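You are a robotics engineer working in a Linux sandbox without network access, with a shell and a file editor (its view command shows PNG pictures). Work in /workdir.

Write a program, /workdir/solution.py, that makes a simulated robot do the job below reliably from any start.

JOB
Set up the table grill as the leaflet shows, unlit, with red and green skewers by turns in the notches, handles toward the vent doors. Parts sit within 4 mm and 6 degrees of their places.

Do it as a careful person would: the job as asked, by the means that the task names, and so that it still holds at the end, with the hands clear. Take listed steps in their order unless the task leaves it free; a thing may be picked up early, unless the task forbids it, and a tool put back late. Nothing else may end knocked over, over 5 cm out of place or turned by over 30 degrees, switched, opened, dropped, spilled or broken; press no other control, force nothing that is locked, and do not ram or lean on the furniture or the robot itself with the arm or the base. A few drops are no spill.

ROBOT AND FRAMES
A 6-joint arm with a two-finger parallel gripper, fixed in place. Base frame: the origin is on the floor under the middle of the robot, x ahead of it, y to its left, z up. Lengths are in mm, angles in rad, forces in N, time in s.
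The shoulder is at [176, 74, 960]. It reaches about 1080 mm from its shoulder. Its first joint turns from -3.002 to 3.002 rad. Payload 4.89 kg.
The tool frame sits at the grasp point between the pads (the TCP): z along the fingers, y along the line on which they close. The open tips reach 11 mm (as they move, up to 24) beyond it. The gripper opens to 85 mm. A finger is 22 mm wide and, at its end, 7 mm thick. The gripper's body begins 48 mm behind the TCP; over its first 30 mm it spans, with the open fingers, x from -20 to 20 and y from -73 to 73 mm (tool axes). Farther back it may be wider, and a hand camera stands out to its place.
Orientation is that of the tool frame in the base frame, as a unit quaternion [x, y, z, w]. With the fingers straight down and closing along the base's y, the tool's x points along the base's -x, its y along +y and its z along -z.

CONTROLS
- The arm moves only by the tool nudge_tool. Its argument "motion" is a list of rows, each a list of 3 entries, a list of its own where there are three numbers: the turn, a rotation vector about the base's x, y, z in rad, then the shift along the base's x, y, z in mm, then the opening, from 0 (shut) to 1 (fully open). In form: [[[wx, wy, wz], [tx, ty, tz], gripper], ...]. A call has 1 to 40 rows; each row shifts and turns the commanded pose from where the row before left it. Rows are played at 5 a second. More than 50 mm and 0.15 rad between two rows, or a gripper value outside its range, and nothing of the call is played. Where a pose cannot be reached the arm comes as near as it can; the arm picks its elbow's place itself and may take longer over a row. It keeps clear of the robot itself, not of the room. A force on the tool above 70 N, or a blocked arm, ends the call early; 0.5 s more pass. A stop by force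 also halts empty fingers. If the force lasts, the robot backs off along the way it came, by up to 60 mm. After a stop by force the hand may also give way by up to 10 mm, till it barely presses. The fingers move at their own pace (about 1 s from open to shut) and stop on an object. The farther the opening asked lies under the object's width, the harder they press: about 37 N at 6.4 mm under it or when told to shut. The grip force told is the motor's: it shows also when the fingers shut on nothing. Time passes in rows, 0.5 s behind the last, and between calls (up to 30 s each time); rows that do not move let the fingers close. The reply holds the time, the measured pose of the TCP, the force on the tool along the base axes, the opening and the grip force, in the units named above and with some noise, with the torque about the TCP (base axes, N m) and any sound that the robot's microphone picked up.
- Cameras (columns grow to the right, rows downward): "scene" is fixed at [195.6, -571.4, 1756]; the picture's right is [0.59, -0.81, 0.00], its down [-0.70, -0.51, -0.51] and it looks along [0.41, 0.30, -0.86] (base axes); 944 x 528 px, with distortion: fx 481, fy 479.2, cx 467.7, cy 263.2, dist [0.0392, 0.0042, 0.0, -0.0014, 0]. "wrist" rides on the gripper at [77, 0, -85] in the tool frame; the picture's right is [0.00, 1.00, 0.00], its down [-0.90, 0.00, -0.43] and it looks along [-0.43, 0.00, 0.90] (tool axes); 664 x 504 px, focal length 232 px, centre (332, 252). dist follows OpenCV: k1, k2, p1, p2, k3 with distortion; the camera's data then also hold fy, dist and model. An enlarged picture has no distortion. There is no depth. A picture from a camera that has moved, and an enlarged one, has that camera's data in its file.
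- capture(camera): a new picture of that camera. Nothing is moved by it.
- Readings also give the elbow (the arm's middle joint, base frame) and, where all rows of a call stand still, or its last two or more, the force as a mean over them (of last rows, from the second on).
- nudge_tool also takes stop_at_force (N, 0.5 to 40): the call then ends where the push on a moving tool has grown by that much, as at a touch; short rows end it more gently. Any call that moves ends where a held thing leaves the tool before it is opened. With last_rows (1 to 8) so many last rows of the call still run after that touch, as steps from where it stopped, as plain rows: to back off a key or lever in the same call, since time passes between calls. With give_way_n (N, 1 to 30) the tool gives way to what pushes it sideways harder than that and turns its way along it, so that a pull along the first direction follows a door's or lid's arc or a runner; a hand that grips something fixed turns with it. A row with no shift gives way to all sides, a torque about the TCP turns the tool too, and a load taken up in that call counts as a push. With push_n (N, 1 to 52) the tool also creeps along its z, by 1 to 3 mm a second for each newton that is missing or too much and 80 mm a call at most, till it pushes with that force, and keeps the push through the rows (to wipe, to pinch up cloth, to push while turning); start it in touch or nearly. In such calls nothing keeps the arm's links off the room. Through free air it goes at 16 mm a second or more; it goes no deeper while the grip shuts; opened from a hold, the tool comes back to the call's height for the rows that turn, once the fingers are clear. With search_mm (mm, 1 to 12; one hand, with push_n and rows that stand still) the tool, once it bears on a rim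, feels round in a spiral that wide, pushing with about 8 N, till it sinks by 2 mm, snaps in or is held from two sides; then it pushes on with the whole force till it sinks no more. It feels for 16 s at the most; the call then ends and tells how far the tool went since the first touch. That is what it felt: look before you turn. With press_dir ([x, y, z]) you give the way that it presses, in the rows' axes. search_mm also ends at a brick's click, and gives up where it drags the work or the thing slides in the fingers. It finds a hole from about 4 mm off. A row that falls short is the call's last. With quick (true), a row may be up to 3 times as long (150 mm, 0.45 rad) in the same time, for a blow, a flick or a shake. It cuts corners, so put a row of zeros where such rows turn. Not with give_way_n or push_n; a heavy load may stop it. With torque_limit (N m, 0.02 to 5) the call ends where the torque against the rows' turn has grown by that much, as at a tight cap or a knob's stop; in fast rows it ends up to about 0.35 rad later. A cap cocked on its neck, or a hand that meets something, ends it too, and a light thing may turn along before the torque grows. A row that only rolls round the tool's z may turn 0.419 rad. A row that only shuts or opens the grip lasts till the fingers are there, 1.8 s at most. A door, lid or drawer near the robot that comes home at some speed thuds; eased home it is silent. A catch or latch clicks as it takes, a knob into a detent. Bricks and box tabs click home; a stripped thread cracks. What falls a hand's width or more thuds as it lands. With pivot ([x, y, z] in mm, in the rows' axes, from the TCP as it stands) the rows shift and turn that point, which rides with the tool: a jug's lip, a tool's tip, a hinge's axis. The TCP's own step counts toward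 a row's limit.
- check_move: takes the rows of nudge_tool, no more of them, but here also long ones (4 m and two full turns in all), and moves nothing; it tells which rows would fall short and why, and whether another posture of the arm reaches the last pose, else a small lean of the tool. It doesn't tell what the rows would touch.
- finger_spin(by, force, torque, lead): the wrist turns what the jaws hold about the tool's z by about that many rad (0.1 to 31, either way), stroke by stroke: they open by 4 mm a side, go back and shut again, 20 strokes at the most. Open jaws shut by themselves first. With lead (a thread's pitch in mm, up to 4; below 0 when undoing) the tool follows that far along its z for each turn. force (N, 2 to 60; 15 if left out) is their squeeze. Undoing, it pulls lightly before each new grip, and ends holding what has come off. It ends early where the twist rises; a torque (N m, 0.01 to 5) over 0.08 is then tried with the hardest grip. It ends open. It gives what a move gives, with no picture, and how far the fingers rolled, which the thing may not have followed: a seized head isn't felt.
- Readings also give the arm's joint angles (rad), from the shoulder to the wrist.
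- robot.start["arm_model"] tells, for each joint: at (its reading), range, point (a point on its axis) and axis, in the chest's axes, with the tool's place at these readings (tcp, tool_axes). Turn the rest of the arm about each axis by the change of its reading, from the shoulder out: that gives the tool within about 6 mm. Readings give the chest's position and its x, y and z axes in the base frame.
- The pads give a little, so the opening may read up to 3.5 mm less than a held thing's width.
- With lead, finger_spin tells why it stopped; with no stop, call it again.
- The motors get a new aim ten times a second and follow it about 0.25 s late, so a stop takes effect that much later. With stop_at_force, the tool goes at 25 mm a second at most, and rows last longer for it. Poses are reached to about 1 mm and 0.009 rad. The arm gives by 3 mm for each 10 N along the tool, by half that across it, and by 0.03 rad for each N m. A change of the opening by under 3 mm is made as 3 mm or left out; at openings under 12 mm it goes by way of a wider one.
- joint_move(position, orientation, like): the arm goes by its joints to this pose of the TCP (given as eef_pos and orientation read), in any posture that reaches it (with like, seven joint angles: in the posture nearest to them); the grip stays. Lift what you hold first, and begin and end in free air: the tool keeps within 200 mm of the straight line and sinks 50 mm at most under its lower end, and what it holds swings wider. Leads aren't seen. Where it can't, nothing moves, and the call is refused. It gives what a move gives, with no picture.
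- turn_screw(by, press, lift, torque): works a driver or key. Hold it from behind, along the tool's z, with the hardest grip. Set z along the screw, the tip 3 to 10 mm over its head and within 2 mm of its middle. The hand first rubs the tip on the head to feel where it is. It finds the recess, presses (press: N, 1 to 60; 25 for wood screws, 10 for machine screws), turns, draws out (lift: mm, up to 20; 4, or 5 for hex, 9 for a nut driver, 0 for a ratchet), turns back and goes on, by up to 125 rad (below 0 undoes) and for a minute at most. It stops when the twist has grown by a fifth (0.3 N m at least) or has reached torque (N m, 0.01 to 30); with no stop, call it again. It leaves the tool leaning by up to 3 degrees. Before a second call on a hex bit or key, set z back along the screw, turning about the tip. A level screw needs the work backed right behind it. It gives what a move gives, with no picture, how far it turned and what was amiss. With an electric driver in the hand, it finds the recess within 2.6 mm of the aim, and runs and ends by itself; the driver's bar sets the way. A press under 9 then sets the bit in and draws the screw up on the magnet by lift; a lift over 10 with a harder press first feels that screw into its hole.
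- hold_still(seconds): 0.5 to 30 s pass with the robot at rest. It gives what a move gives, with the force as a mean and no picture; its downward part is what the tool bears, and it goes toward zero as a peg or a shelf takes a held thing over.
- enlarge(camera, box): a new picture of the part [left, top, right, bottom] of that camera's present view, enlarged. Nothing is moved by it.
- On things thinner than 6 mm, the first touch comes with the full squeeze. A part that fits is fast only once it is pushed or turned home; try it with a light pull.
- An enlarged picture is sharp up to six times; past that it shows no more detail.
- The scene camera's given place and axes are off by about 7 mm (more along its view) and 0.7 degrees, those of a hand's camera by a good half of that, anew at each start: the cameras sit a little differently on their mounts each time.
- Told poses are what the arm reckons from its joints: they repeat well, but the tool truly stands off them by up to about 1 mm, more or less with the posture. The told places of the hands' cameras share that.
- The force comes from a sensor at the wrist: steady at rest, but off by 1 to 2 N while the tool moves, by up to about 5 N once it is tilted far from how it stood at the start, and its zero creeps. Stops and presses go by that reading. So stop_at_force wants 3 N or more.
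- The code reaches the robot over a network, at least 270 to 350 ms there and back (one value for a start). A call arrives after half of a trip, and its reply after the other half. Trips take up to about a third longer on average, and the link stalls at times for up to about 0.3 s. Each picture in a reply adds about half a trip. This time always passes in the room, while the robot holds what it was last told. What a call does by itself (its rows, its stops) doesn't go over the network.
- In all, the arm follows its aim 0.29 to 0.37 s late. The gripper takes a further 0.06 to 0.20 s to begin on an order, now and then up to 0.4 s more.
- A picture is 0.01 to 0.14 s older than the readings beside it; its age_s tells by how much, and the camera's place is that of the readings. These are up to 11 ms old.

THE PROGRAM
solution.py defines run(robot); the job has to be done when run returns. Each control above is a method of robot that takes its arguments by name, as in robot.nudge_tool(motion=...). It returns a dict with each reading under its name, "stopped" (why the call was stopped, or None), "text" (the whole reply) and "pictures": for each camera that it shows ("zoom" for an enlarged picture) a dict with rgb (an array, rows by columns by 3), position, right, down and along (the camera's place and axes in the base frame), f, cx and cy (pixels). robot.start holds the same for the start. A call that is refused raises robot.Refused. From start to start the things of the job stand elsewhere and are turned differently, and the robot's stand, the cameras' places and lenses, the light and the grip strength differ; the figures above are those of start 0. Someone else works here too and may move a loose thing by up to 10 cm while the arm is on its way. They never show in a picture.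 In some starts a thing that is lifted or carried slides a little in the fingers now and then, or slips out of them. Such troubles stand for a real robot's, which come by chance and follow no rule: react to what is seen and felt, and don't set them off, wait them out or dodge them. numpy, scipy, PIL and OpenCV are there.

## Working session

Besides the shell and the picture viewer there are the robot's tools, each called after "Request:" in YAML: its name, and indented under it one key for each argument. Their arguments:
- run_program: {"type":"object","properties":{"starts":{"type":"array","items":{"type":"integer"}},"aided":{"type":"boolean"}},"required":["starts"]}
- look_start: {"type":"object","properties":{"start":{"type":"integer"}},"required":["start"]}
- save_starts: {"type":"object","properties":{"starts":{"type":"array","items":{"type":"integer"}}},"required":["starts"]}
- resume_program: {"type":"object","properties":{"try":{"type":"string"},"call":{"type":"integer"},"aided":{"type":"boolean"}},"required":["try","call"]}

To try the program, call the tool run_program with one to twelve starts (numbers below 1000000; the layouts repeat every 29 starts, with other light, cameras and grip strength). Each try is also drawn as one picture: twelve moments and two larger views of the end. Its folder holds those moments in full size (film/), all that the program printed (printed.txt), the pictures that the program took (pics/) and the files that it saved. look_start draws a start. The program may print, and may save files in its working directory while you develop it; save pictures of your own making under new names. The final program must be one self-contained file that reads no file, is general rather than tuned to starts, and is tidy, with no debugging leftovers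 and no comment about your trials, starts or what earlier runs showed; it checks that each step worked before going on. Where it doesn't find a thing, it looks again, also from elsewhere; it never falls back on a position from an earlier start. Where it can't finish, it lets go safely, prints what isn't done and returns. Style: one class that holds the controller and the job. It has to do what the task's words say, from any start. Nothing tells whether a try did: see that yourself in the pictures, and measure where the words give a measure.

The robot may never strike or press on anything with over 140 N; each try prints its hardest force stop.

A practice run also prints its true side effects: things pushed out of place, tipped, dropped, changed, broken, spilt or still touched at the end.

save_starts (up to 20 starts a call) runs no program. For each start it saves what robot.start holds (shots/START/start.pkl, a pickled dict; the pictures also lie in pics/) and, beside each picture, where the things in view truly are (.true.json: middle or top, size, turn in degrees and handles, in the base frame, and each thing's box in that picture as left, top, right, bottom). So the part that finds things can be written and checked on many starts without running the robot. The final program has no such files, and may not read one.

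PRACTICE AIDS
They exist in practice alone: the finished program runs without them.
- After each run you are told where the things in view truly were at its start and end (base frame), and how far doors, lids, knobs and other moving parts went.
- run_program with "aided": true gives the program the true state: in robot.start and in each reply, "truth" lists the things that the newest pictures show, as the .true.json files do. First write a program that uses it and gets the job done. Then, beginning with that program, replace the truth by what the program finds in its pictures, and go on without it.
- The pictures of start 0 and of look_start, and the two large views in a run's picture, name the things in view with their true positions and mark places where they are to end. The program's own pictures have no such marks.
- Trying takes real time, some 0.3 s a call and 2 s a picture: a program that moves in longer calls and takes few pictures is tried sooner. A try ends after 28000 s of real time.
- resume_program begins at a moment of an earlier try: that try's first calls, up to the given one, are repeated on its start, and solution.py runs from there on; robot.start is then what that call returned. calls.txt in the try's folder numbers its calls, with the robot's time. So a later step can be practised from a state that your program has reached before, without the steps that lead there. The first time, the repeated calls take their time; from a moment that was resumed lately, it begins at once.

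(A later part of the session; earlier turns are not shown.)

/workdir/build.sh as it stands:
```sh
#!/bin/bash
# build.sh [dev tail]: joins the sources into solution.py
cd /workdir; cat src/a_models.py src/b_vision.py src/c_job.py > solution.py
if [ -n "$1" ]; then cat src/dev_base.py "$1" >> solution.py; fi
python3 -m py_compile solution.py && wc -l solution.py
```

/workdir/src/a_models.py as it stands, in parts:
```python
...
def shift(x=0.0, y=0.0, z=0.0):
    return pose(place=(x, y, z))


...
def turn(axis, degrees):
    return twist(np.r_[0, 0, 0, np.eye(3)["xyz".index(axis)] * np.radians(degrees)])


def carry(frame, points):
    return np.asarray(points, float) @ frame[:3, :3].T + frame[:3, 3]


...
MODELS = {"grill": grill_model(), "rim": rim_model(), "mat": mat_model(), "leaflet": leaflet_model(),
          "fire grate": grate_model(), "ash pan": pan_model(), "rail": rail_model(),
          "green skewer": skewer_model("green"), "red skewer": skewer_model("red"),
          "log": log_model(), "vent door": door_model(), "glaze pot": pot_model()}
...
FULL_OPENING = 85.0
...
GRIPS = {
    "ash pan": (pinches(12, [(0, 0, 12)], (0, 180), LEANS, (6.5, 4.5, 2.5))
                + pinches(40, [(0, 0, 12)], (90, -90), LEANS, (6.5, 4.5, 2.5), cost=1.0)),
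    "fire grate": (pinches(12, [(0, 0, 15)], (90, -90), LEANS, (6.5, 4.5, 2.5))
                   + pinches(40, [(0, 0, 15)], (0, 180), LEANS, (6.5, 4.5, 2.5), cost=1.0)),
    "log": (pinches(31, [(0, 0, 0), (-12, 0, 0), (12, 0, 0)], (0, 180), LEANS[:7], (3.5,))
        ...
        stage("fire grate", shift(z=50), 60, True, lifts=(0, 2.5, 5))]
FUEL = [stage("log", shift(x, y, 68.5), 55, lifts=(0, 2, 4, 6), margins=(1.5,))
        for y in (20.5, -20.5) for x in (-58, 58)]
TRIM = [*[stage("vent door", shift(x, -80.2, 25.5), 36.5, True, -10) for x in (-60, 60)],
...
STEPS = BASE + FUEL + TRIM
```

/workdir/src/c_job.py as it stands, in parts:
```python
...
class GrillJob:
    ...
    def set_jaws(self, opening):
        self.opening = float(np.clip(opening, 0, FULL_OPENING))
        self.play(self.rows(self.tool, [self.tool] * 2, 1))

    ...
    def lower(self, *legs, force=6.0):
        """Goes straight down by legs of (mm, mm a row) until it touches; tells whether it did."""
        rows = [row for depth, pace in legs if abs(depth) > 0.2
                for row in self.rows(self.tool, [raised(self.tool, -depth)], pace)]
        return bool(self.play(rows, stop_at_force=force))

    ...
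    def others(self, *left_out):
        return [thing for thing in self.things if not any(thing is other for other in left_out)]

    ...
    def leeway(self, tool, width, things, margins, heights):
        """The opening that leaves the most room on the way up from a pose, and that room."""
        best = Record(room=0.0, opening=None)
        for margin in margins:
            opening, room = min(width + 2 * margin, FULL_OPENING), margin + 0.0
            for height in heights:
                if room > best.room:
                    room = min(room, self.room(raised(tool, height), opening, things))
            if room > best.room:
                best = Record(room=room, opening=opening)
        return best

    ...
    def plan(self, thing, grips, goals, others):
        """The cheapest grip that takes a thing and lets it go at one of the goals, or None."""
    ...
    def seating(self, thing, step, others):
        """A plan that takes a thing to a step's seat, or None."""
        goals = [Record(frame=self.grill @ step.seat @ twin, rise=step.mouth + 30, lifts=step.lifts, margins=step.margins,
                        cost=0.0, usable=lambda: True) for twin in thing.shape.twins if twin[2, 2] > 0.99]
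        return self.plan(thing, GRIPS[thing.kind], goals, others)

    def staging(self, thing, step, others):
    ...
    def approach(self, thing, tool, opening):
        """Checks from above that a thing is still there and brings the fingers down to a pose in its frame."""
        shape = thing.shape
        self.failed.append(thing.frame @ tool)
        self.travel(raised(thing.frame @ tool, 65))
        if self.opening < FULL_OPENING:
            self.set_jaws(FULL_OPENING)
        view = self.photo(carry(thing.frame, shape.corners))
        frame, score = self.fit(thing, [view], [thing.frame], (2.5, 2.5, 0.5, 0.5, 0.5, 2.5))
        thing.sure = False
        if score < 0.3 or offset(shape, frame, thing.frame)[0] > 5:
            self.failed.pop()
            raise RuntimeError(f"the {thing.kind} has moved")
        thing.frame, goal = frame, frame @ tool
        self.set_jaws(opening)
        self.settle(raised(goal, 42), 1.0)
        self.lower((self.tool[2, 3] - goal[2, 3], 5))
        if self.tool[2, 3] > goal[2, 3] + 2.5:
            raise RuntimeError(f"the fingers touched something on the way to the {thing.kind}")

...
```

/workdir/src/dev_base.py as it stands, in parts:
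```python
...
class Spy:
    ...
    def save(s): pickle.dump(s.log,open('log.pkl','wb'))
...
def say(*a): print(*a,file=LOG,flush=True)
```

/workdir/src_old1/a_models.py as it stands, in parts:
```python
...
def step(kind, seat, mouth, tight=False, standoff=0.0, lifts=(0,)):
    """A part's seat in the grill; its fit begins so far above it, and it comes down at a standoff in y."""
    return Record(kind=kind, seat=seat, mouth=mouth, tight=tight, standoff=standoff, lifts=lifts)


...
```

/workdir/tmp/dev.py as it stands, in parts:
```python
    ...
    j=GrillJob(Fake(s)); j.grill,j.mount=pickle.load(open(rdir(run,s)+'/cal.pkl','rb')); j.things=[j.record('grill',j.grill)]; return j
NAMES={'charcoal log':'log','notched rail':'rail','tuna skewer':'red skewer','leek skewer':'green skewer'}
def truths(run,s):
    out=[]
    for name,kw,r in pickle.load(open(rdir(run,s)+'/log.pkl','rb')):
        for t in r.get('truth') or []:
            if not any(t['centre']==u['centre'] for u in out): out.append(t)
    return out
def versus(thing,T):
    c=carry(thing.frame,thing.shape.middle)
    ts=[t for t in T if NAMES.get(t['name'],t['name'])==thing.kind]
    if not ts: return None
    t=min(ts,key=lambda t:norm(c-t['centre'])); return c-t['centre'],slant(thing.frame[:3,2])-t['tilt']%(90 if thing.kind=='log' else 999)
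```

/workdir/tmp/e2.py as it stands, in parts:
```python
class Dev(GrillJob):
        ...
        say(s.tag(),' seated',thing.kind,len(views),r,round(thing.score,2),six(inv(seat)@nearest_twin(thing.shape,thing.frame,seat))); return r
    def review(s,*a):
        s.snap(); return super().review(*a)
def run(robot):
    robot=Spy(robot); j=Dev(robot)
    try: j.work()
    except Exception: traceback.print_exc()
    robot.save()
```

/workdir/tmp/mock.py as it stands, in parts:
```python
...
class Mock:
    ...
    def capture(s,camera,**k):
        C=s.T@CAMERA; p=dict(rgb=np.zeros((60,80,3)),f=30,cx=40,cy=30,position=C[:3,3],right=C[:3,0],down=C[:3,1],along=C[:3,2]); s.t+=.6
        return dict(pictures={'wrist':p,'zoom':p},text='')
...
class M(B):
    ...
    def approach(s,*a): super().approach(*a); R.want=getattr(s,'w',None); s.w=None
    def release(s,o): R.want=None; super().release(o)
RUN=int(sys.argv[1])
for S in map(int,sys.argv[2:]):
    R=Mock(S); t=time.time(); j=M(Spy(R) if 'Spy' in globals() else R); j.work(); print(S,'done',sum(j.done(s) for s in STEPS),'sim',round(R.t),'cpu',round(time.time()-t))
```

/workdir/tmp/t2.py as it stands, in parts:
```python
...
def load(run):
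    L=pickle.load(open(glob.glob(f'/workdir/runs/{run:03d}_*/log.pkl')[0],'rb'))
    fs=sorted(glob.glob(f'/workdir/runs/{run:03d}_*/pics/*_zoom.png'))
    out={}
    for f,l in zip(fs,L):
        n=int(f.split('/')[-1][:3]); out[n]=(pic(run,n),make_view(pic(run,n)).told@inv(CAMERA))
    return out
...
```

```bash
cd /workdir && for s in 0 4 7 18; do echo == $s; grep -E "lower|seated|locate|stopped|SETB" runs/015_start$s/dev.txt | grep -v "found no way" | cut -c1-150; done
```

```text
== 0
[27 t81]  lower True 42.4 went [  0.    0.4 -40.5] F [-0.8, 0.8, 1.3]
[32 t93]  lower False 25 went [ -0.4   0.  -24.7] F [-0.5, 1.1, -1.9] thing [ -0.03  -0.01 110.65   0.26   0.43 -90.13]
[40 t109]  locate [ -0.96   0.42 108.77  -2.15   1.48 -90.19] 0.69
[58 t146]  lower True 87.1 went [ -0.5  -0.1 -84.2] F [-0.3, 0.8, -2.4] thing [ -0.15   0.27  28.9    0.12   0.61 179.84]
[63 t153]  seated ash pan 1 True 0.69 [-0.12 -0.58  0.13 -0.02  0.01 -0.09]
[81 t190]  lower True 65.3 went [  0.4  -0.  -62.7] F [-0.3, -0.1, -2.6] thing [   0.29    0.33   50.49   -0.1    -0.23 -179.91]
[86 t197]  seated fire grate 1 True 0.5 [-0.09  0.18  0.01  0.    0.01  0.07]
[98 t225]  lower True 59.5 went [ -0.4  -0.1 -55.5] F [-0.9, 2.4, 0.3] thing [-57.95  20.99  70.62   0.04  -0.17   0.26]
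[103 t232]  seated log 1 True 0.53 [ 0.8  -2.22 -0.03 -0.01 -0.02 -0.48]
[115 t260]  lower True 59.3 went [  0.1  -0.1 -53.5] F [-1.1, 1.9, 0.6] thing [59.87 20.51 72.64  0.4  -0.18  0.05]
[120 t267]  seated log 1 True 0.62 [-0.48 -1.51 -0.04 -0.01 -0.03  0.1 ]
== 4
[40 t109]  lower False 80.1 went [  0.8   0.6 -80. ] F [-0.2, 0.1, -2.1] thing [-0.26  0.62 33.21 -0.25 -0.07  0.08]
[45 t117]  seated ash pan 1 True 0.76 [-0.59  0.01  0.03  0.02 -0.05  0.17]
[63 t160]  lower True 65.0 went [ -0.7   0.4 -62.9] F [-0.2, -0.1, -3.1] thing [ 0.16  0.71 49.94 -0.22  0.01 -0.13]
[68 t168]  seated fire grate 1 True 0.76 [ 0.2   0.6  -0.04 -0.01  0.02 -0.18]
[80 t196]  lower True 59.9 went [  0.    0.1 -54.1] F [-1.5, 0.4, 0.8] thing [-58.13  20.79  72.5   -0.06   0.33  -0.03]
[85 t204]  seated log 1 True 0.58 [ 0.61 -0.56 -0.03 -0.   -0.03  0.82]
[98 t236]  lower True 60.0 went [ -0.   -0.1 -55.7] F [-1.2, 0.2, 0.1] thing [58.41 20.7  71.06  0.43 -0.29  0.02]
[103 t243]  seated log 1 True 0.65 [-1.05 -2.5  -0.03 -0.   -0.   -0.01]
[115 t274]  lower True 59.3 went [ -0.2   0.2 -54.6] F [1.0, -0.9, 1.0] thing [-59.03 -20.54  71.62   0.12   0.56 179.83]
[120 t281]  seated log 1 True 0.63 [-0.16  0.47 -0.02  0.02 -0.   -0.47]
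== 7
[33 t93]  lower False 25 went [ -0.7   0.1 -24.3] F [-0.5, -0.3, -1.9] thing [ -0.43  -0.46 110.34   0.01   0.11 -90.1 ]
[41 t109]  locate [ -1.11   0.42 109.67  -1.64   1.51 -90.1 ] 0.8
[59 t146]  lower True 87.1 went [ -0.2   0.2 -84.2] F [0.1, 0.1, -2.1] thing [  0.03   1.1   28.92   0.21   0.24 179.79]
[64 t154]  seated ash pan 1 True 0.7 [ 0.43 -0.16  0.19 -0.01 -0.03 -0.13]
[82 t191]  lower True 65.7 went [  0.1  -0.4 -63.2] F [0.5, 0.8, -2.3] thing [-0.24 -0.43 50.37  0.11  0.04  0.21]
[87 t199]  seated fire grate 1 True 0.74 [-0.21 -0.62 -0.02 -0.01  0.    0.32]
[100 t228]  lower True 60.5 went [ -0.4   0.1 -56.6] F [-1.4, -0.4, 0.7] thing [-58.62  20.85  70.65   0.03   0.15  -0.14]
[105 t235]  seated log 1 True 0.57 [-1.07 -1.54 -0.03 -0.02 -0.   -0.12]
[118 t265]  lower True 59.9 went [ -0.4   0.3 -54.9] F [-1.0, -1.2, 0.2] thing [  57.92   19.91   71.82   -0.09   -0.03 -179.96]
[123 t272]  seated log 1 True 0.56 [ 1.5   0.79 -0.   -0.02 -0.01  0.32]
== 18
[34 t97]  lower False 25 went [ -0.1   0.2 -24.4] F [1.0, 0.3, -2.6] thing [ -0.45   0.47 111.    -0.1    0.28 -90.06]
[42 t113]  locate [ -1.28  -0.27 109.73  -1.18   1.1  -90.34] 0.67
[59 t152]  lower False 87.3 went [ -0.3  -0.4 -85.5] F [-1.1, 0.7, 3.5] thing [-0.34 -0.26 27.98  0.3  -0.08 -0.01]
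[64 t160]  seated ash pan 1 True 0.73 [-0.22  0.33  0.24  0.03 -0.01  0.08]
    [71] stopped: stopped in row 4: the held thing left the tool; the commanded pose is now the measured one [-0.3, 0.1, -0.1] [-0.02, -0.04, 0.0]
[71 t176]    SETBACK the fire grate slipped out of the fingers
[100 t252]  lower True 65.4 went [  0.3   0.4 -63.4] F [-0.3, -0.3, -2.3] thing [ -0.49   0.01  50.08  -0.27   0.37 179.64]
[105 t260]  seated fire grate 1 True 0.76 [-0.72 -0.03 -0.08 -0.01  0.02 -0.32]
[120 t293]  lower False 60.5 went [  0.1   0.2 -59.7] F [-0.8, 0.1, 2.6] thing [-58.07  20.52  67.48   0.22   0.32  -0.26]
[125 t300]  seated log 1 True 0.49 [ 1.36 -1.87 -0.02  0.01  0.01 -0.46]
[138 t331]  lower True 60.7 went [  0.1  -0.2 -55.5] F [-1.0, 0.2, 1.1] thing [ 58.35  20.24  71.71  -0.36  -0.24 179.97]
[143 t338]  seated log 1 True 0.49 [ 0.8   1.45  0.01 -0.01 -0.01  0.15]
```

```bash
cd /workdir && python3 - <<'EOF'
def edit(p,*pairs):
    s=open(p).read()
    for a,b in pairs:
        assert s.count(a)==1,(a,s.count(a)); s=s.replace(a,b)
    open(p,'w').write(s)
edit('src/a_models.py',("lifts=(0, 2, 4, 6), margins=(1.5,))\n        for y in (20.5, -20.5)","lifts=(0, 2, 4, 6), margins=(0.6,))\n        for y in (20.7, -20.7)"))
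edit('src/c_job.py',("min(width + 2 * margin, FULL_OPENING), margin + 0.0","min(width + 2 * margin, FULL_OPENING), max(margin, 2.0)"),
('''        return self.plan(thing, GRIPS[thing.kind], goals, others)
''','''        brushed = [other for other in others if other.kind == step.kind == "log" and other.step]
        return self.plan(thing, GRIPS[thing.kind], goals, self.others(thing, *brushed))
'''),
('''        self.set_jaws(opening)
        self.lower((-18, 5))
''','''        self.set_jaws(opening)
        if self.squeeze > 0.6:
            self.set_jaws(opening + 3)
        self.lower((-18, 5))
'''))
s=open('src/c_job.py').read()
s=s.replace("brushed = [other for other in others if other.kind == step.kind == \"log\" and other.step]\n        return self.plan(thing, GRIPS[thing.kind], goals, self.others(thing, *brushed))",
"others = [other for other in others if not (other.step and other.kind == step.kind == \"log\")]\n        return self.plan(thing, GRIPS[thing.kind], goals, others)")
open('src/c_job.py','w').write(s)
EOF
cat > tmp/ed.py <<'EOF'
def edit(p,*pairs):
    p='/workdir/'+p; s=open(p).read()
    for a,b in pairs:
        assert s.count(a)==1,(a,s.count(a)); s=s.replace(a,b)
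    open(p,'w').write(s)
EOF
python3 - <<'EOF'
import json
print(json.load(open('/workdir/shots/0/pics/000_scene.true.json'))['things'][:1])
for t in json.load(open('/workdir/shots/0/pics/000_scene.true.json'))['things']:
    if t['name'] in('charcoal log','tuna skewer','vent door'): print(t); 
print([k for k in json.load(open('/workdir/shots/0/pics/000_scene.true.json'))])
EOF
./build.sh tmp/e2.py; OMP_NUM_THREADS=1 python3 tmp/mock.py 15 0 4 2>&1 | tail
```

```text
[{'name': 'table grill', 'centre': [721.0, -339.0, 803.0], 'size': [270.0, 222.0, 110.0], 'yaw': -135.0, 'tilt': 0, 'foot_top_z': [748.0, 858.0], 'box': [464, 204, 568, 335]}]
{'name': 'charcoal log', 'centre': [467.0, -368.0, 761.0], 'size': [27.0, 31.0, 80.0], 'yaw': 177.0, 'tilt': 90, 'foot_top_z': [748.0, 775.0], 'box': [446, 357, 485, 376]}
{'name': 'charcoal log', 'centre': [422.0, -413.0, 761.0], 'size': [27.0, 31.0, 80.0], 'yaw': 177.0, 'tilt': 90, 'foot_top_z': [748.0, 775.0], 'box': [450, 386, 490, 406]}
{'name': 'charcoal log', 'centre': [376.0, -458.0, 761.0], 'size': [27.0, 31.0, 80.0], 'yaw': 177.0, 'tilt': 90, 'foot_top_z': [748.0, 775.0], 'box': [455, 416, 496, 438]}
{'name': 'charcoal log', 'centre': [331.0, -503.0, 761.0], 'size': [27.0, 31.0, 80.0], 'yaw': 177.0, 'tilt': 90, 'foot_top_z': [748.0, 775.0], 'box': [459, 449, 503, 473]}
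{'name': 'vent door', 'centre': [877.0, 108.0, 747.0], 'size': [56.0, 23.0, 54.0], 'yaw': -161.0, 'tilt': 73, 'foot_top_z': [728.0, 766.0], 'box': [400, 146, 425, 169]}
{'name': 'vent door', 'centre': [857.0, 11.0, 753.0], 'size': [56.0, 23.0, 54.0], 'yaw': -135.0, 'tilt': 61, 'foot_top_z': [730.0, 776.0], 'box': [425, 166, 447, 185]}
{'name': 'tuna skewer', 'centre': [647.0, -501.0, 758.0], 'size': [21.0, 184.0, 20.0], 'yaw': -131.0, 'tilt': 0, 'foot_top_z': [748.0, 768.0], 'box': [520, 326, 597, 347]}
{'name': 'tuna skewer', 'centre': [572.0, -505.0, 758.0], 'size': [21.0, 184.0, 20.0], 'yaw': -135.0, 'tilt': 0, 'foot_top_z': [748.0, 768.0], 'box': [503, 354, 587, 373]}
['time_s', 'things']
1490 solution.py
0 done 17 sim 761 cpu 10
4 done 17 sim 726 cpu 8
```

```bash
cd /workdir && python3 - <<'EOF'
exec(open('tmp/ed.py').read())
edit('tmp/e2.py',('''def run(robot):''','''NAMES={'charcoal log':'log','notched rail':'rail','tuna skewer':'red skewer','leek skewer':'green skewer'}
def verdict(spy,j):
    if not spy.truth: return
    n0=getattr(j,'released',0); spy.capture(camera='scene'); T=[]
    for name,kw,r in spy.log[n0:][::-1]:
        for t in r.get('truth') or []:
            if not any(t['name']==u['name'] and norm(np.array(t['centre'])-u['centre'])<8 for u in T): T.append(t)
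    g=[t for t in T if t['name']=='table grill'][0]; out=[]
    G=j.grill if norm(carry(j.grill,(0,25,55))-g['centre'])<2 else shift(*g['centre'][:2],748)@turn('z',g['yaw'])@shift(0,-25,0)
    for st in STEPS:
        want=carry(st.seat,MODELS[st.kind].middle)*1
        if st.kind=='log': want[1]=np.sign(want[1])*20
        ts=[(carry(inv(G),t['centre'])-want,t) for t in T if NAMES.get(t['name'],t['name'])==st.kind]
        ts=[p for p in ts if norm(p[0])<18]
        if not ts: out.append(st.kind[:3]+' ?'); continue
        d,t=min(ts,key=lambda p:norm(p[0])); yaw=(t['yaw']-g['yaw']+90)%180-90
        out.append(f"{st.kind[:3]} {norm(d):.1f}"+(f"{d.round(1).tolist()}" if norm(d)>2 else '')+(f" y{yaw:.0f}" if abs(yaw)>1.5 and st.kind not in('log','glaze pot') else '')+(f" t{t['tilt']}" if t['tilt']%90 else ''))
    say('VERDICT',' | '.join(out))
def run(robot):'''),
('''    robot.save()''','''    try: verdict(robot,j)
    except Exception: say(traceback.format_exc())
    robot.save()'''),
('''    def review(s,*a):''','''    def release(s,o):
        super().release(o); s.released=len(s.robot.log)
    def review(s,*a):'''))
EOF
./build.sh tmp/e2.py; OMP_NUM_THREADS=1 python3 tmp/mock.py 15 0 2>&1 | tail
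```

```text
1512 solution.py
0 done 17 sim 761 cpu 10
```

Request:
run_program:
  starts: [0,4,7,18]
  aided: true

```text
start 0: the program ran to its end; ended at 1003 s after 469 calls; force stops 0; side effects: none; picture: runs/016_start0/film.png
truly, at the start (base frame, mm): table grill middle [721.0, -339.0, 803.0], turned -135.0 degrees; ash pan middle [1051.0, -77.0, 759.0], turned 168.0 degrees; fire grate middle [891.0, -170.0, 759.0], turned -45.0 degrees; glaze pot middle [751.0, -55.0, 774.0], turned -132.0 degrees; charcoal log middle [467.0, -368.0, 761.0], turned 177.0 degrees; charcoal log middle [422.0, -413.0, 761.0], turned 177.0 degrees; charcoal log middle [376.0, -458.0, 761.0], turned 177.0 degrees; charcoal log middle [331.0, -503.0, 761.0], turned 177.0 degrees; vent door middle [877.0, 108.0, 747.0], turned -161.0 degrees; vent door middle [857.0, 11.0, 753.0], turned -135.0 degrees; notched rail middle [585.0, -203.0, 759.0], turned -135.0 degrees; notched rail middle [613.0, -231.0, 759.0], turned -135.0 degrees; tuna skewer middle [647.0, -501.0, 758.0], turned -131.0 degrees; leek skewer middle [504.0, -573.0, 758.0], turned -135.0 degrees; tuna skewer middle [572.0, -505.0, 758.0], turned -135.0 degrees; leek skewer middle [470.0, -607.0, 758.0], turned -135.0 degrees
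truly, at the end (base frame, mm): table grill middle [721.0, -339.0, 803.0], turned -135.0 degrees; ash pan middle [704.0, -322.0, 787.0], turned 45.0 degrees; fire grate middle [705.0, -321.0, 809.0], turned -135.0 degrees; glaze pot middle [781.0, -397.0, 840.0], turned -150.0 degrees; charcoal log middle [759.0, -294.0, 816.0], turned 150.0 degrees; charcoal log middle [680.0, -376.0, 816.0], turned 150.0 degrees; charcoal log middle [732.0, -264.0, 816.0], turned 150.0 degrees; charcoal log middle [648.0, -348.0, 816.0], turned 150.0 degrees; vent door middle [682.0, -215.0, 800.0], turned -135.0 degrees; notched rail middle [670.0, -288.0, 859.0], turned -135.0 degrees; notched rail middle [736.0, -355.0, 859.0], turned -135.0 degrees; tuna skewer middle [648.0, -501.0, 758.0], turned -131.0 degrees; leek skewer middle [728.0, -265.0, 864.0], turned -135.0 degrees; tuna skewer middle [755.0, -239.0, 864.0], turned -135.0 degrees; leek skewer middle [675.0, -320.0, 864.0], turned -135.0 degrees; tuna skewer middle [701.0, -292.0, 864.0], turned -135.0 degrees
Setback: the red skewer has moved
Setback: the red skewer has moved
Setback: the red skewer has moved
Setback: the red skewer has moved
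Setback: the red skewer has moved
Setback: the red skewer has moved
Setback: the red skewer has moved
Setback: the red skewer has moved

start 4: the program ran to its end; ended at 558 s after 244 calls; force stops 0; side effects: none; picture: runs/016_start4/film.png
truly, at the start (base frame, mm): table grill middle [719.0, -209.0, 803.0], turned -134.0 degrees; ash pan middle [978.0, 90.0, 759.0], turned 178.0 degrees; fire grate middle [889.0, -81.0, 759.0], turned 132.0 degrees; glaze pot middle [732.0, 79.0, 774.0], turned -114.0 degrees; charcoal log middle [465.0, -244.0, 761.0], turned 173.0 degrees; charcoal log middle [421.0, -290.0, 761.0], turned 173.0 degrees; charcoal log middle [377.0, -337.0, 761.0], turned 173.0 degrees; charcoal log middle [333.0, -383.0, 761.0], turned 173.0 degrees; vent door middle [844.0, 223.0, 747.0], turned -128.0 degrees; vent door middle [747.0, 131.0, 747.0], turned 174.0 degrees; notched rail middle [579.0, -77.0, 759.0], turned -134.0 degrees; notched rail middle [626.0, -88.0, 759.0], turned 47.0 degrees; tuna skewer middle [607.0, -345.0, 758.0], turned -134.0 degrees; leek skewer middle [507.0, -449.0, 758.0], turned -134.0 degrees; tuna skewer middle [574.0, -379.0, 758.0], turned -134.0 degrees; leek skewer middle [474.0, -483.0, 758.0], turned -134.0 degrees
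truly, at the end (base frame, mm): table grill middle [719.0, -210.0, 803.0], turned -134.0 degrees; ash pan middle [703.0, -192.0, 787.0], turned -134.0 degrees; fire grate middle [702.0, -193.0, 809.0], turned -134.0 degrees; glaze pot middle [732.0, 79.0, 774.0], turned -114.0 degrees; charcoal log middle [757.0, -166.0, 816.0], turned -13.0 degrees; charcoal log middle [676.0, -250.0, 816.0], turned -13.0 degrees; charcoal log middle [726.0, -135.0, 816.0], turned -13.0 degrees; charcoal log middle [645.0, -220.0, 816.0], turned -13.0 degrees; vent door middle [443.0, -278.0, 759.0], turned -135.0 degrees; vent door middle [677.0, -87.0, 800.0], turned -134.0 degrees; notched rail middle [580.0, -77.0, 759.0], turned -134.0 degrees; notched rail middle [627.0, -88.0, 759.0], turned 47.0 degrees; tuna skewer middle [607.0, -345.0, 758.0], turned -134.0 degrees; leek skewer middle [507.0, -449.0, 758.0], turned -134.0 degrees; tuna skewer middle [574.0, -379.0, 758.0], turned -134.0 degrees; leek skewer middle [474.0, -484.0, 758.0], turned -134.0 degrees
Setback: found no way to take the vent door
Setback: found no way to take the vent door
Setback: found no way to take the vent door
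Setback: found no way to take the vent door
Setback: found no way to take the vent door
Setback: found no way to take the vent door
Setback: found no way to take the vent door

start 7: the program ran to its end; ended at 504 s after 216 calls; force stops 0; side effects: none; picture: runs/016_start7/film.png
truly, at the start (base frame, mm): table grill middle [483.0, 654.0, 803.0], turned -45.0 degrees; ash pan middle [195.0, 986.0, 759.0], turned 72.0 degrees; fire grate middle [372.0, 841.0, 759.0], turned -137.0 degrees; glaze pot middle [165.0, 653.0, 770.0], turned 64.0 degrees; charcoal log middle [511.0, 399.0, 761.0], turned -111.0 degrees; charcoal log middle [556.0, 354.0, 761.0], turned -111.0 degrees; charcoal log middle [602.0, 309.0, 761.0], turned -111.0 degrees; charcoal log middle [647.0, 263.0, 761.0], turned -111.0 degrees; vent door middle [123.0, 742.0, 760.0], turned -140.0 degrees; vent door middle [253.0, 690.0, 753.0], turned -103.0 degrees; notched rail middle [347.0, 518.0, 759.0], turned -45.0 degrees; notched rail middle [375.0, 546.0, 759.0], turned -45.0 degrees; tuna skewer middle [615.0, 538.0, 758.0], turned -45.0 degrees; leek skewer middle [717.0, 436.0, 758.0], turned -45.0 degrees; tuna skewer middle [640.0, 494.0, 758.0], turned -37.0 degrees; leek skewer middle [796.0, 444.0, 758.0], turned 126.0 degrees
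truly, at the end (base frame, mm): table grill middle [483.0, 654.0, 803.0], turned -45.0 degrees; fire grate middle [466.0, 636.0, 809.0], turned -45.0 degrees; glaze pot middle [165.0, 653.0, 770.0], turned 64.0 degrees; charcoal log middle [439.0, 691.0, 816.0], turned 145.0 degrees; charcoal log middle [411.0, 664.0, 816.0], turned 145.0 degrees; vent door middle [559.0, 380.0, 759.0], turned -104.0 degrees; vent door middle [617.0, 312.0, 759.0], turned -105.0 degrees; notched rail middle [347.0, 518.0, 759.0], turned -45.0 degrees; notched rail middle [375.0, 546.0, 759.0], turned -45.0 degrees; tuna skewer middle [615.0, 538.0, 758.0], turned -45.0 degrees; leek skewer middle [717.0, 436.0, 758.0], turned -45.0 degrees; tuna skewer middle [640.0, 494.0, 758.0], turned -37.0 degrees; leek skewer middle [796.0, 444.0, 758.0], turned 126.0 degrees; tuna skewer middle [683.0, 470.0, 758.0], turned -45.0 degrees; leek skewer middle [862.0, 435.0, 758.0], turned 135.0 degrees; grey heat board middle [452.0, 622.0, 755.0], turned -45.0 degrees
Setback: found no way to take the vent door
Setback: found no way to take the vent door
Setback: found no way to take the vent door
Setback: found no way to take the vent door
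Setback: found no way to take the vent door
Setback: found no way to take the vent door

start 18: the program ran to its end; ended at 518 s after 211 calls; force stops 0; side effects: none; picture: runs/016_start18/film.png
truly, at the start (base frame, mm): table grill middle [694.0, -512.0, 803.0], turned -137.0 degrees; ash pan middle [997.0, -270.0, 759.0], turned 132.0 degrees; fire grate middle [871.0, -351.0, 759.0], turned -47.0 degrees; glaze pot middle [684.0, -215.0, 770.0], turned -120.0 degrees; charcoal log middle [438.0, -530.0, 761.0], turned 174.0 degrees; charcoal log middle [391.0, -573.0, 761.0], turned 174.0 degrees; charcoal log middle [344.0, -616.0, 761.0], turned 174.0 degrees; charcoal log middle [297.0, -660.0, 761.0], turned 174.0 degrees; vent door middle [883.0, -85.0, 760.0], turned -168.0 degrees; vent door middle [808.0, -114.0, 747.0], turned -68.0 degrees; notched rail middle [563.0, -370.0, 759.0], turned -137.0 degrees; notched rail middle [590.0, -400.0, 759.0], turned -137.0 degrees; tuna skewer middle [573.0, -640.0, 758.0], turned -137.0 degrees; leek skewer middle [467.0, -737.0, 758.0], turned -137.0 degrees; tuna skewer middle [537.0, -672.0, 758.0], turned -137.0 degrees; leek skewer middle [431.0, -769.0, 758.0], turned -137.0 degrees
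truly, at the end (base frame, mm): table grill middle [694.0, -512.0, 803.0], turned -137.0 degrees; ash pan middle [677.0, -494.0, 787.0], turned -138.0 degrees; fire grate middle [677.0, -494.0, 809.0], turned -137.0 degrees; glaze pot middle [683.0, -215.0, 770.0], turned -120.0 degrees; charcoal log middle [734.0, -471.0, 816.0], turned 128.0 degrees; charcoal log middle [649.0, -550.0, 816.0], turned 128.0 degrees; charcoal log middle [705.0, -438.0, 816.0], turned 128.0 degrees; charcoal log middle [621.0, -519.0, 816.0], turned 128.0 degrees; vent door middle [836.0, -313.0, 759.0], turned 42.0 degrees; vent door middle [348.0, -633.0, 759.0], turned 133.0 degrees; notched rail middle [563.0, -370.0, 759.0], turned -137.0 degrees; notched rail middle [590.0, -400.0, 759.0], turned -137.0 degrees; tuna skewer middle [573.0, -640.0, 758.0], turned -137.0 degrees; leek skewer middle [467.0, -737.0, 758.0], turned -137.0 degrees; tuna skewer middle [537.0, -672.0, 758.0], turned -137.0 degrees; leek skewer middle [431.0, -769.0, 758.0], turned -137.0 degrees
Setback: found no way to take the vent door
Setback: found no way to take the vent door
Setback: found no way to take the vent door
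Setback: found no way to take the vent door
Setback: found no way to take the vent door
Setback: found no way to take the vent door
```

```bash
cd /workdir && for s in 0 4 7 18; do echo == $s; grep -E "seated log|VERD" runs/016_start$s/dev.txt | cut -d' ' -f5- | tr '\n' ';' | tr -s ' ' | cut -c1-700; echo; grep VERD runs/016_start$s/dev.txt| cut -c1-420; done;  sed -n '/INSTALL vent/,$p' runs/016_start4/dev.txt | grep -v "found no way" | uniq| cut -c1-150 | head -40
```

```text
== 0
log 1 True 0.48 [-0.45 -1.55 -0.02 -0. -0.03 0.94];log 1 False 0.59 [-3.11 0.81 -0.05 -0.01 -0.01 -0.16];log 2 True 0.55 [-2.15 0.75 -0.4 -0.26 0.59 -0.01];log 1 True 0.42 [-1.89 0.04 0. 0.01 -0.01 -0.18];log 1 True 0.48 [-0.88 -0.2 -0.01 -0. -0.02 -0.42];log 2 True 0.54 [ 0.23 -1.68 1.09 -0.8 -0.7 0.89];log 2 True 0.55 [-2.75 0.66 0.14 0.14 -0.17 -0.12];log 2 False 0.56 [-0.65 0.38 6.06 1.74 0.72 -0.19];log 2 True 0.45 [-0.35 -0.18 1.31 0.48 -0.08 -0.54];log 2 True 0.61 [-2.15 0.08 -0.07 0.43 0.39 -0.13];fir 2.1[-1.6, 0.4, -1.2] | log 1.6 | log 3.7[-3.1, 1.7, -1.2] | log 3.4[-3.0, -0.9, -1.2] | log 1.4 | ven 1.4 t3 | ven 1.3 t3 | rai 0.8 | rai 1.4 | gla 1.8 | red 1.0 t1 | gre 1.8 | red ? | 

VERDICT ash 0.8 | fir 2.1[-1.6, 0.4, -1.2] | log 1.6 | log 3.7[-3.1, 1.7, -1.2] | log 3.4[-3.0, -0.9, -1.2] | log 1.4 | ven 1.4 t3 | ven 1.3 t3 | rai 0.8 | rai 1.4 | gla 1.8 | red 1.0 t1 | gre 1.8 | red ? | gre 0.4 | red ? | gre ?
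== 4
log 1 True 0.59 [ 0.2 -2.47 -0.03 -0.01 -0.03 0.04];log 1 True 0.61 [ 0.15 0.46 -0.03 -0.01 -0.02 0.2 ];log 1 True 0.46 [-0.64 -1.13 -0.02 0. -0.03 -0.02];log 1 True 0.57 [-0.39 -1.1 -0.02 0. 0.01 0.74];log 2 True 0.62 [ 1.24 0.57 1.07 -0.36 -0.99 -0.32];log 2 True 0.55 [-0.03 0.16 0.99 -0.2 0.26 0.36];log 2 True 0.53 [ 0.89 -0.94 2.4 0.89 -0.8 -0. ];log 2 True 0.57 [ 0.53 -1.33 -0.67 -0.53 0.24 0.73];0.0] | fir 1.2 | log 1.8 | log 2.0[0.6, 1.9, -0.5] | log 2.3[-0.8, -2.1, -0.5] | log 1.5 | ven 1.0 t3 | ven ? | rai ? | rai ? | gla ? | red ? | gre ? | red ? | gre ? | red ? | gre ?;

VERDICT ash 2.1[-1.8, 1.0, 0.0] | fir 1.2 | log 1.8 | log 2.0[0.6, 1.9, -0.5] | log 2.3[-0.8, -2.1, -0.5] | log 1.5 | ven 1.0 t3 | ven ? | rai ? | rai ? | gla ? | red ? | gre ? | red ? | gre ? | red ? | gre ?
== 7
log 1 True 0.56 [ 0.53 -1.44 -0.03 -0.01 -0.03 0.31];log 1 False 0.53 [ 2.97 0.86 -0. -0.01 0. 0.04];log 2 True 0.65 [ 1.76 1.52 -0.76 2.01 -1.87 -0.68];log 1 True 0.47 [-0.65 0.8 -0.01 0.01 0.01 0.87];log 1 True 0.48 [ 1.56 1.56 -0.01 0.01 0.03 1.02];log 2 True 0.6 [ 1.63 -1.8 1.43 -0.66 -0.98 0.21];log 2 True 0.58 [ 2.46 0.76 -0.27 -0.28 0.37 0.05];log 2 True 0.67 [ 1.29 0.89 1.74 0.55 -0.45 0.8 ];log 2 True 0.55 [ 1.1 1.59 -0.34 0.5 0.18 0.99];fir 1.7 | log 1.8 | log 2.6[1.4, 1.5, -1.5] | log 2.1[-1.4, 0.4, -1.5] | log 1.6 | ven ? | ven ? | rai ? | rai ? | gla ? | red ? | gre ? | red ? | gre ? | red ? | gre ?;

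VERDICT ash 1.6 | fir 1.7 | log 1.8 | log 2.6[1.4, 1.5, -1.5] | log 2.1[-1.4, 0.4, -1.5] | log 1.6 | ven ? | ven ? | rai ? | rai ? | gla ? | red ? | gre ? | red ? | gre ? | red ? | gre ?
== 18
log 1 True 0.53 [ 0.44 0.89 -0.03 0. -0.01 -0.78];log 1 True 0.48 [ 0.66 1.04 0.02 -0.01 -0.01 0.26];log 1 True 0.45 [-0.09 -1.88 -0.01 0. -0.04 0.28];log 1 True 0.48 [ 1.02 1.48 -0. 0.01 -0.02 -0.46];log 2 True 0.55 [ 2. 0.56 1.42 -0.14 -0.32 -0.81];log 2 True 0.49 [-1.35 0.61 2. -0.1 0.58 0.26];log 2 False 0.49 [ 1.7 -1.68 3.12 0.69 -0.57 0.21];log 2 True 0.44 [-0.15 1.39 0.69 0.14 -0.01 -0.48];log 2 True 0.58 [-0.46 -2.01 0.29 0.43 -0.26 0.02];fir 0.6 | log 2.5[0.8, 2.3, -0.5] | log 2.3[0.8, 2.1, -0.5] | log 1.8 | log 0.6 | ven ? | ven ? | rai ? | rai ? | gla ? | red ? | gre ? | red ? | gre ? | red ? | gre ?;

VERDICT ash 0.3 | fir 0.6 | log 2.5[0.8, 2.3, -0.5] | log 2.3[0.8, 2.1, -0.5] | log 1.8 | log 0.6 | ven ? | ven ? | rai ? | rai ? | gla ? | red ? | gre ? | red ? | gre ? | red ? | gre ?
[144 t333] INSTALL vent door [-60.  -80.2]
[148 t344]  locate [-243.48 -171.96    0.86   66.95  -33.66  -44.57] 0.71
[152 t356]  locate [-401.69 -154.95    1.1    71.35    3.12    5.66] 0.76
[152 t356]  plan c3.8 w56 lean 48/65 roll 2.1/-0.0 in 4.8 out 5.0@66 lift 0 at [-243.48 -171.96    0.86]
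[157 t375]  approach 0.49 [-0.35 -0.13  0.07  0.25  1.15 -0.68]
[159 t378]  picked width 56.2 cmd 0.0 N 37.6
[161 t385]  regard 0.64 slide [ -3.15   0.05  -0.01  -0.11 -12.34   0.26] grill 0.0 [ 0.  0.  0. -0.]
[163 t391]  lower False 25 went [ -0.1   0.2 -24.9] F [-2.1, 0.8, 2.7] thing [ 239.86 -146.61    0.78  -39.87   -0.15    0.09]
[167 t399] INSTALL vent door [-60.  -80.2]
[171 t410]  locate [ 241.02 -149.09    1.34  -90.94   -1.05    0.81] 0.76
[171 t410]  plan c2.2 w16 lean 56/35 roll -0.1/0.5 in 6.0 out 5.0@26 lift 0 at [ 241.02 -149.09    1.34]
[176 t425]  approach 0.76 [-0.09  0.45 -0.37 -0.17  0.39  0.07]
[178 t428]  picked width 15.8 cmd 0.0 N 37.3
[180 t434]  regard 0.71 slide [ 1.12 -0.17 -1.1   0.52 -2.06 -0.47] grill 0.84 [ 0.15  0.01  0.01 -0.06]
[182 t436]  regard 0.71 slide [-1.32 -0.01 -0.22 -0.01  2.14  0.15] grill 0.84 [ 0.27 -0.29 -0.02 -0.09]
[184 t438]  regard 0.74 slide [ 1.64 -0.01  0.05 -0.01 -2.36  0.18] grill 0.83 [ 0.3  -0.01  0.24 -0.08]
[191 t450]  lower True 41.8 went [ 0.1 -0.1 -0.2] F [-0.2, 0.1, -0.7] thing [-59.62 -80.63  65.26  -0.09  -0.12   0.01]
[193 t451]  regard 0.75 slide [-0.28  0.04  0.27 -0.01  0.12 -0.09] grill 0.81 [ 0.11  0.12 -0.01 -0.07]
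[195 t454]  regard 0.75 slide [ 0.55 -0.05 -0.52 -0.03 -0.47  0.13] grill 0.83 [ 0.14 -0.01  0.04 -0.07]
[199 t462]  lower True 41.5 went [ -0.1  -0.1 -36.2] F [-0.2, -0.4, -1.0] thing [-60.19 -81.35  28.79  -0.09  -0.17  -0.1 ]
[201 t464]  regard 0.71 slide [-1.8   0.04  0.22 -0.07  2.73 -0.14] grill 0.81 [ 0.39 -0.05  0.1  -0.11]
[203 t467]  regard 0.74 slide [ 1.32  0.01  0.33  0.   -2.35  0.19] grill 0.84 [ 0.04 -0.03 -0.07 -0.1 ]
[205 t469]  regard 0.74 slide [ 0.32 -0.01 -0.39 -0.01 -0.17 -0.01] grill 0.84 [ 0.23  0.14  0.11 -0.08]
[212 t480]  lower True 41.6 went [ 0.4  0.3 -2.3] F [-0.8, 0.1, -1.4] thing [-59.19 -80.09  62.92   0.03  -0.22  -0.07]
[214 t482]  regard 0.72 slide [-1.56  0.01 -0.11 -0.    2.4   0.06] grill 0.81 [ 0.06  0.22 -0.02 -0.07]
[216 t484]  regard 0.7 slide [-0.19  0.    0.14  0.02  0.22  0.08] grill 0.83 [ 0.34  0.37 -0.02 -0.08]
[219 t492]  lower True 41.6 went [ -0.1  -0.1 -38.4] F [1.0, -1.2, 1.1] thing [-59.18 -79.58  26.67   0.05  -0.01  -0.19]
[224 t500]  seated vent door 1 True 0.75 [ 0.78  1.03  0.63  3.23  0.02 -0.2 ]
[224 t500] INSTALL vent door [ 60.  -80.2]
[224 t500]  plan c2.7 w56 lean 46/65 roll 0.8/-0.0 in 7.0 out 5.0@66 lift 0 at [-401.69 -154.95    1.1 ]
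[229 t514]  approach 0.53 [ 0.96  0.18  0.4   1.38 -1.14 -0.53]
[231 t518]  picked width 56.5 cmd 0.0 N 36.9
[233 t524]  regard 0.56 slide [ 2.21 -0.44 -3.39 -0.48 -5.06  0.22] grill 0.0 [ 0.  0.  0. -0.]
[235 t530]  lower False 25 went [ -0.2   0.1 -24.1] F [-0.9, 0.0, 3.9] thing [ 239.98 -146.72    2.09  -40.32   -0.19    0.21]
[239 t538] INSTALL vent door [ 60.  -80.2]
[243 t548]  locate [ 239.47 -153.87    1.85    0.84  127.78  125.87] 0.76
[243 t548] INSTALL vent door [ 60.  -80.2]
VERDICT ash 2.1[-1.8, 1.0, 0.0] | fir 1.2 | log 1.8 | log 2.0[0.6, 1.9, -0.5] | log 2.3[-0.8, -2.1, -0.5] | log 1.5 | ven 1.0 t3 | ven ? | rai ? | rai
```

```bash
cd /workdir && for s in 0 7 18; do echo == $s; sed -n '/INSTALL log/,/INSTALL vent/p' runs/016_start$s/dev.txt | grep -E "approach|regard|lower|seated log 1" | cut -d' ' -f3- | tr -s ' ' | sed -e 's/grill 0.*//' -e 's/went.*thing//' | paste - - - - | cut -c1-270; done; for s in 7 18; do echo == $s; sed -n '/INSTALL vent/,$p' runs/016_start$s/dev.txt | grep -E "locate|plan|regard" | cut -c1-130; done
```

```text
== 0
 approach 0.74 [ 0.52 0.78 -0.56 0. -0.34 0.01]	 regard 0.5 slide [ 0.71 -0.04 -0.9 -0.04 0.28 0.22] 	 lower True 60.1  [-57.41 20.69 72.14 0.39 0.17 -0. ]	 seated log 1 True 0.48 [-0.45 -1.55 -0.02 -0. -0.03 0.94]
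 approach 0.72 [ 0.23 0.75 -0.58 -0. -0.34 -0.16]	 regard 0.39 slide [ 1.47 -0.16 -1.99 0.27 1.16 -0.27] 	 lower True 60.6  [58.2 21.27 74.24 -0.16 -0.11 0.49]	 seated log 1 False 0.59 [-3.11 0.81 -0.05 -0.01 -0.01 -0.16]
 approach 0.7 [-0.36 0.44 -0.54 -0.09 -0.3 0.06]	 regard 0.56 slide [ 1.21 -0.02 -1.39 -0.11 0.72 -0.13] 	 lower True 60.0  [-58.42 -19.89 73.13 -0.29 -0.27 0.2 ]	 seated log 1 True 0.42 [-1.89 0.04 0. 0.01 -0.01 -0.18]
 approach 0.72 [-0.19 0.52 -0.49 -0.05 -0.28 -0.15]	 regard 0.54 slide [ 0.59 0.05 -0.53 -0.05 -0.36 -0.16] 	 lower True 59.4  [ 59.1 -20.35 72.41 -0.27 -0.17 0.12]	 seated log 1 True 0.48 [-0.88 -0.2 -0.01 -0. -0.02 -0.42]
== 7
 approach 0.79 [ 0.05 0.05 -0.61 0.08 -0.12 -0.04]	 regard 0.66 slide [ 0.65 -0.34 -0.65 0.08 0.45 -0.14] 	 lower True 60.1  [-58.21 21.15 71.55 0.52 -0.02 -0.47]	 seated log 1 True 0.56 [ 0.53 -1.44 -0.03 -0.01 -0.03 0.31]
 approach 0.77 [ 0.29 -0.07 -0.64 0.03 -0.16 0.04]	 regard 0.65 slide [ 0.92 -0.31 -1.07 -0.25 1.1 0.06] 	 lower True 59.6  [ 58.05 20.29 73.01 -0.16 0.37 179.54]	 seated log 1 False 0.53 [ 2.97 0.86 -0. -0.01 0. 0.04]
 approach 0.78 [ 0.22 -0.14 -0.64 0.01 -0.12 0.05]	 regard 0.67 slide [ 0.92 -0.28 -1.2 -0.18 0.66 -0.07] 	 lower True 59.6  [-57.42 -19.65 72.47 0.07 -0.06 0.18]	 seated log 1 True 0.47 [-0.65 0.8 -0.01 0.01 0.01 0.87]
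 approach 0.78 [ 0.01 -0.24 -0.61 0.03 -0.1 -0.03]	 regard 0.7 slide [ 0.89 -0.33 -0.31 -0.03 0.54 -0.14] 	 lower True 59.6  [ 58.24 -20.77 71.7 0.05 0.01 180. ]	 seated log 1 True 0.48 [ 1.56 1.56 -0.01 0.01 0.03 1.02]
== 18
 approach 0.76 [ 0.1 0.22 -0.62 0.06 -0.34 -0.09]	 regard 0.66 slide [-0.88 -0.08 0.17 -0.01 -0.33 -0.07] 	 lower True 59.7  [-58.07 20.37 70.91 0.33 -0.05 -0.05]	 seated log 1 True 0.53 [ 0.44 0.89 -0.03 0. -0.01 -0.78]
 approach 0.78 [-0.11 0.08 -0.55 0.07 -0.27 -0.02]	 regard 0.65 slide [ 0.44 0. -0.49 -0.15 0.74 0.04] 	 lower True 59.9  [ 58.31 20.17 72.01 -0.55 -0.16 179.98]	 seated log 1 True 0.48 [ 0.66 1.04 0.02 -0.01 -0.01 0.26]
 approach 0.77 [-0.13 -0.01 -0.62 0.03 -0.35 0.05]	 regard 0.74 slide [-0.25 -0.01 0.41 -0.09 -0.13 0.01] 	 lower True 59.6  [-58.85 -20.94 70.93 -0.22 -0.19 0.01]	 seated log 1 True 0.45 [-0.09 -1.88 -0.01 0. -0.04 0.28]
 approach 0.77 [ 0.12 -0.32 -0.55 0.03 -0.33 0.11]	 regard 0.64 slide [-0.38 -0.07 -0.58 0.13 -0.04 0.07] 	 lower True 60.1  [ 58.32 -21.29 72.07 0.03 -0.03 179.95]	 seated log 1 True 0.48 [ 1.02 1.48 -0. 0.01 -0.02 -0.46]
== 7
[173 t376]  locate [-164.37  -96.88    0.61   55.87  -31.55  -51.48] 0.69
[177 t387]  locate [-290.41 -170.8    22.07   69.11  -71.    -75.87] 0.82
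[177 t387]  plan c3.0 w56 lean 37/65 roll 1.6/0.2 in 7.0 out 5.0@66 lift 0 at [-164.37  -96.88    0.61]
[186 t415]  regard 0.72 slide [ -2.39  -0.16  -2.36  -0.21 -13.89   0.18] grill 0.0 [0. 0. 0. 0.]
[196 t437]  locate [ 312.13 -136.05    1.71   51.96   90.96   90.29] 0.76
[196 t437]  plan c7.8 w56 lean 45/70 roll 2.6/0.2 in 1.7 out 5.0@66 lift 0 at [-290.41 -170.8    22.07]
[205 t464]  regard 0.66 slide [ 2.47 -0.16 -0.59 -0.38  8.21  0.31] grill 0.0 [0. 0. 0. 0.]
[215 t486]  locate [ 224.35 -129.3     1.88   51.19   91.37   91.16] 0.79
== 18
[164 t379]  locate [-380.08 -182.58    1.01   62.74   44.36   58.91] 0.75
[168 t390]  locate [-416.21 -139.96   23.42   87.98  -27.63  -19.42] 0.71
[168 t390]  plan c4.2 w56 lean 48/65 roll -0.7/0.4 in 2.4 out 5.0@66 lift 0 at [-380.08 -182.58    1.01]
[178 t420]  regard 0.62 slide [ -0.36  -0.08  -0.51  -0.07 -10.73   0.04] grill 0.0 [ 0.  0.  0. -0.]
[190 t446]  locate [ 309.02 -119.78    1.96   68.     70.22   68.64] 0.74
[190 t446]  plan c4.1 w56 lean 57/60 roll -1.9/0.2 in 7.0 out 4.9@66 lift 0 at [-416.21 -139.96   23.42]
[200 t479]  regard 0.77 slide [-0.75 -0.12  0.42  0.22  0.14  0.06] grill 0.0 [ 0.  0.  0. -0.]
[210 t501]  locate [-240.01   -0.2     1.49   88.08   -0.7     0.28] 0.71
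```

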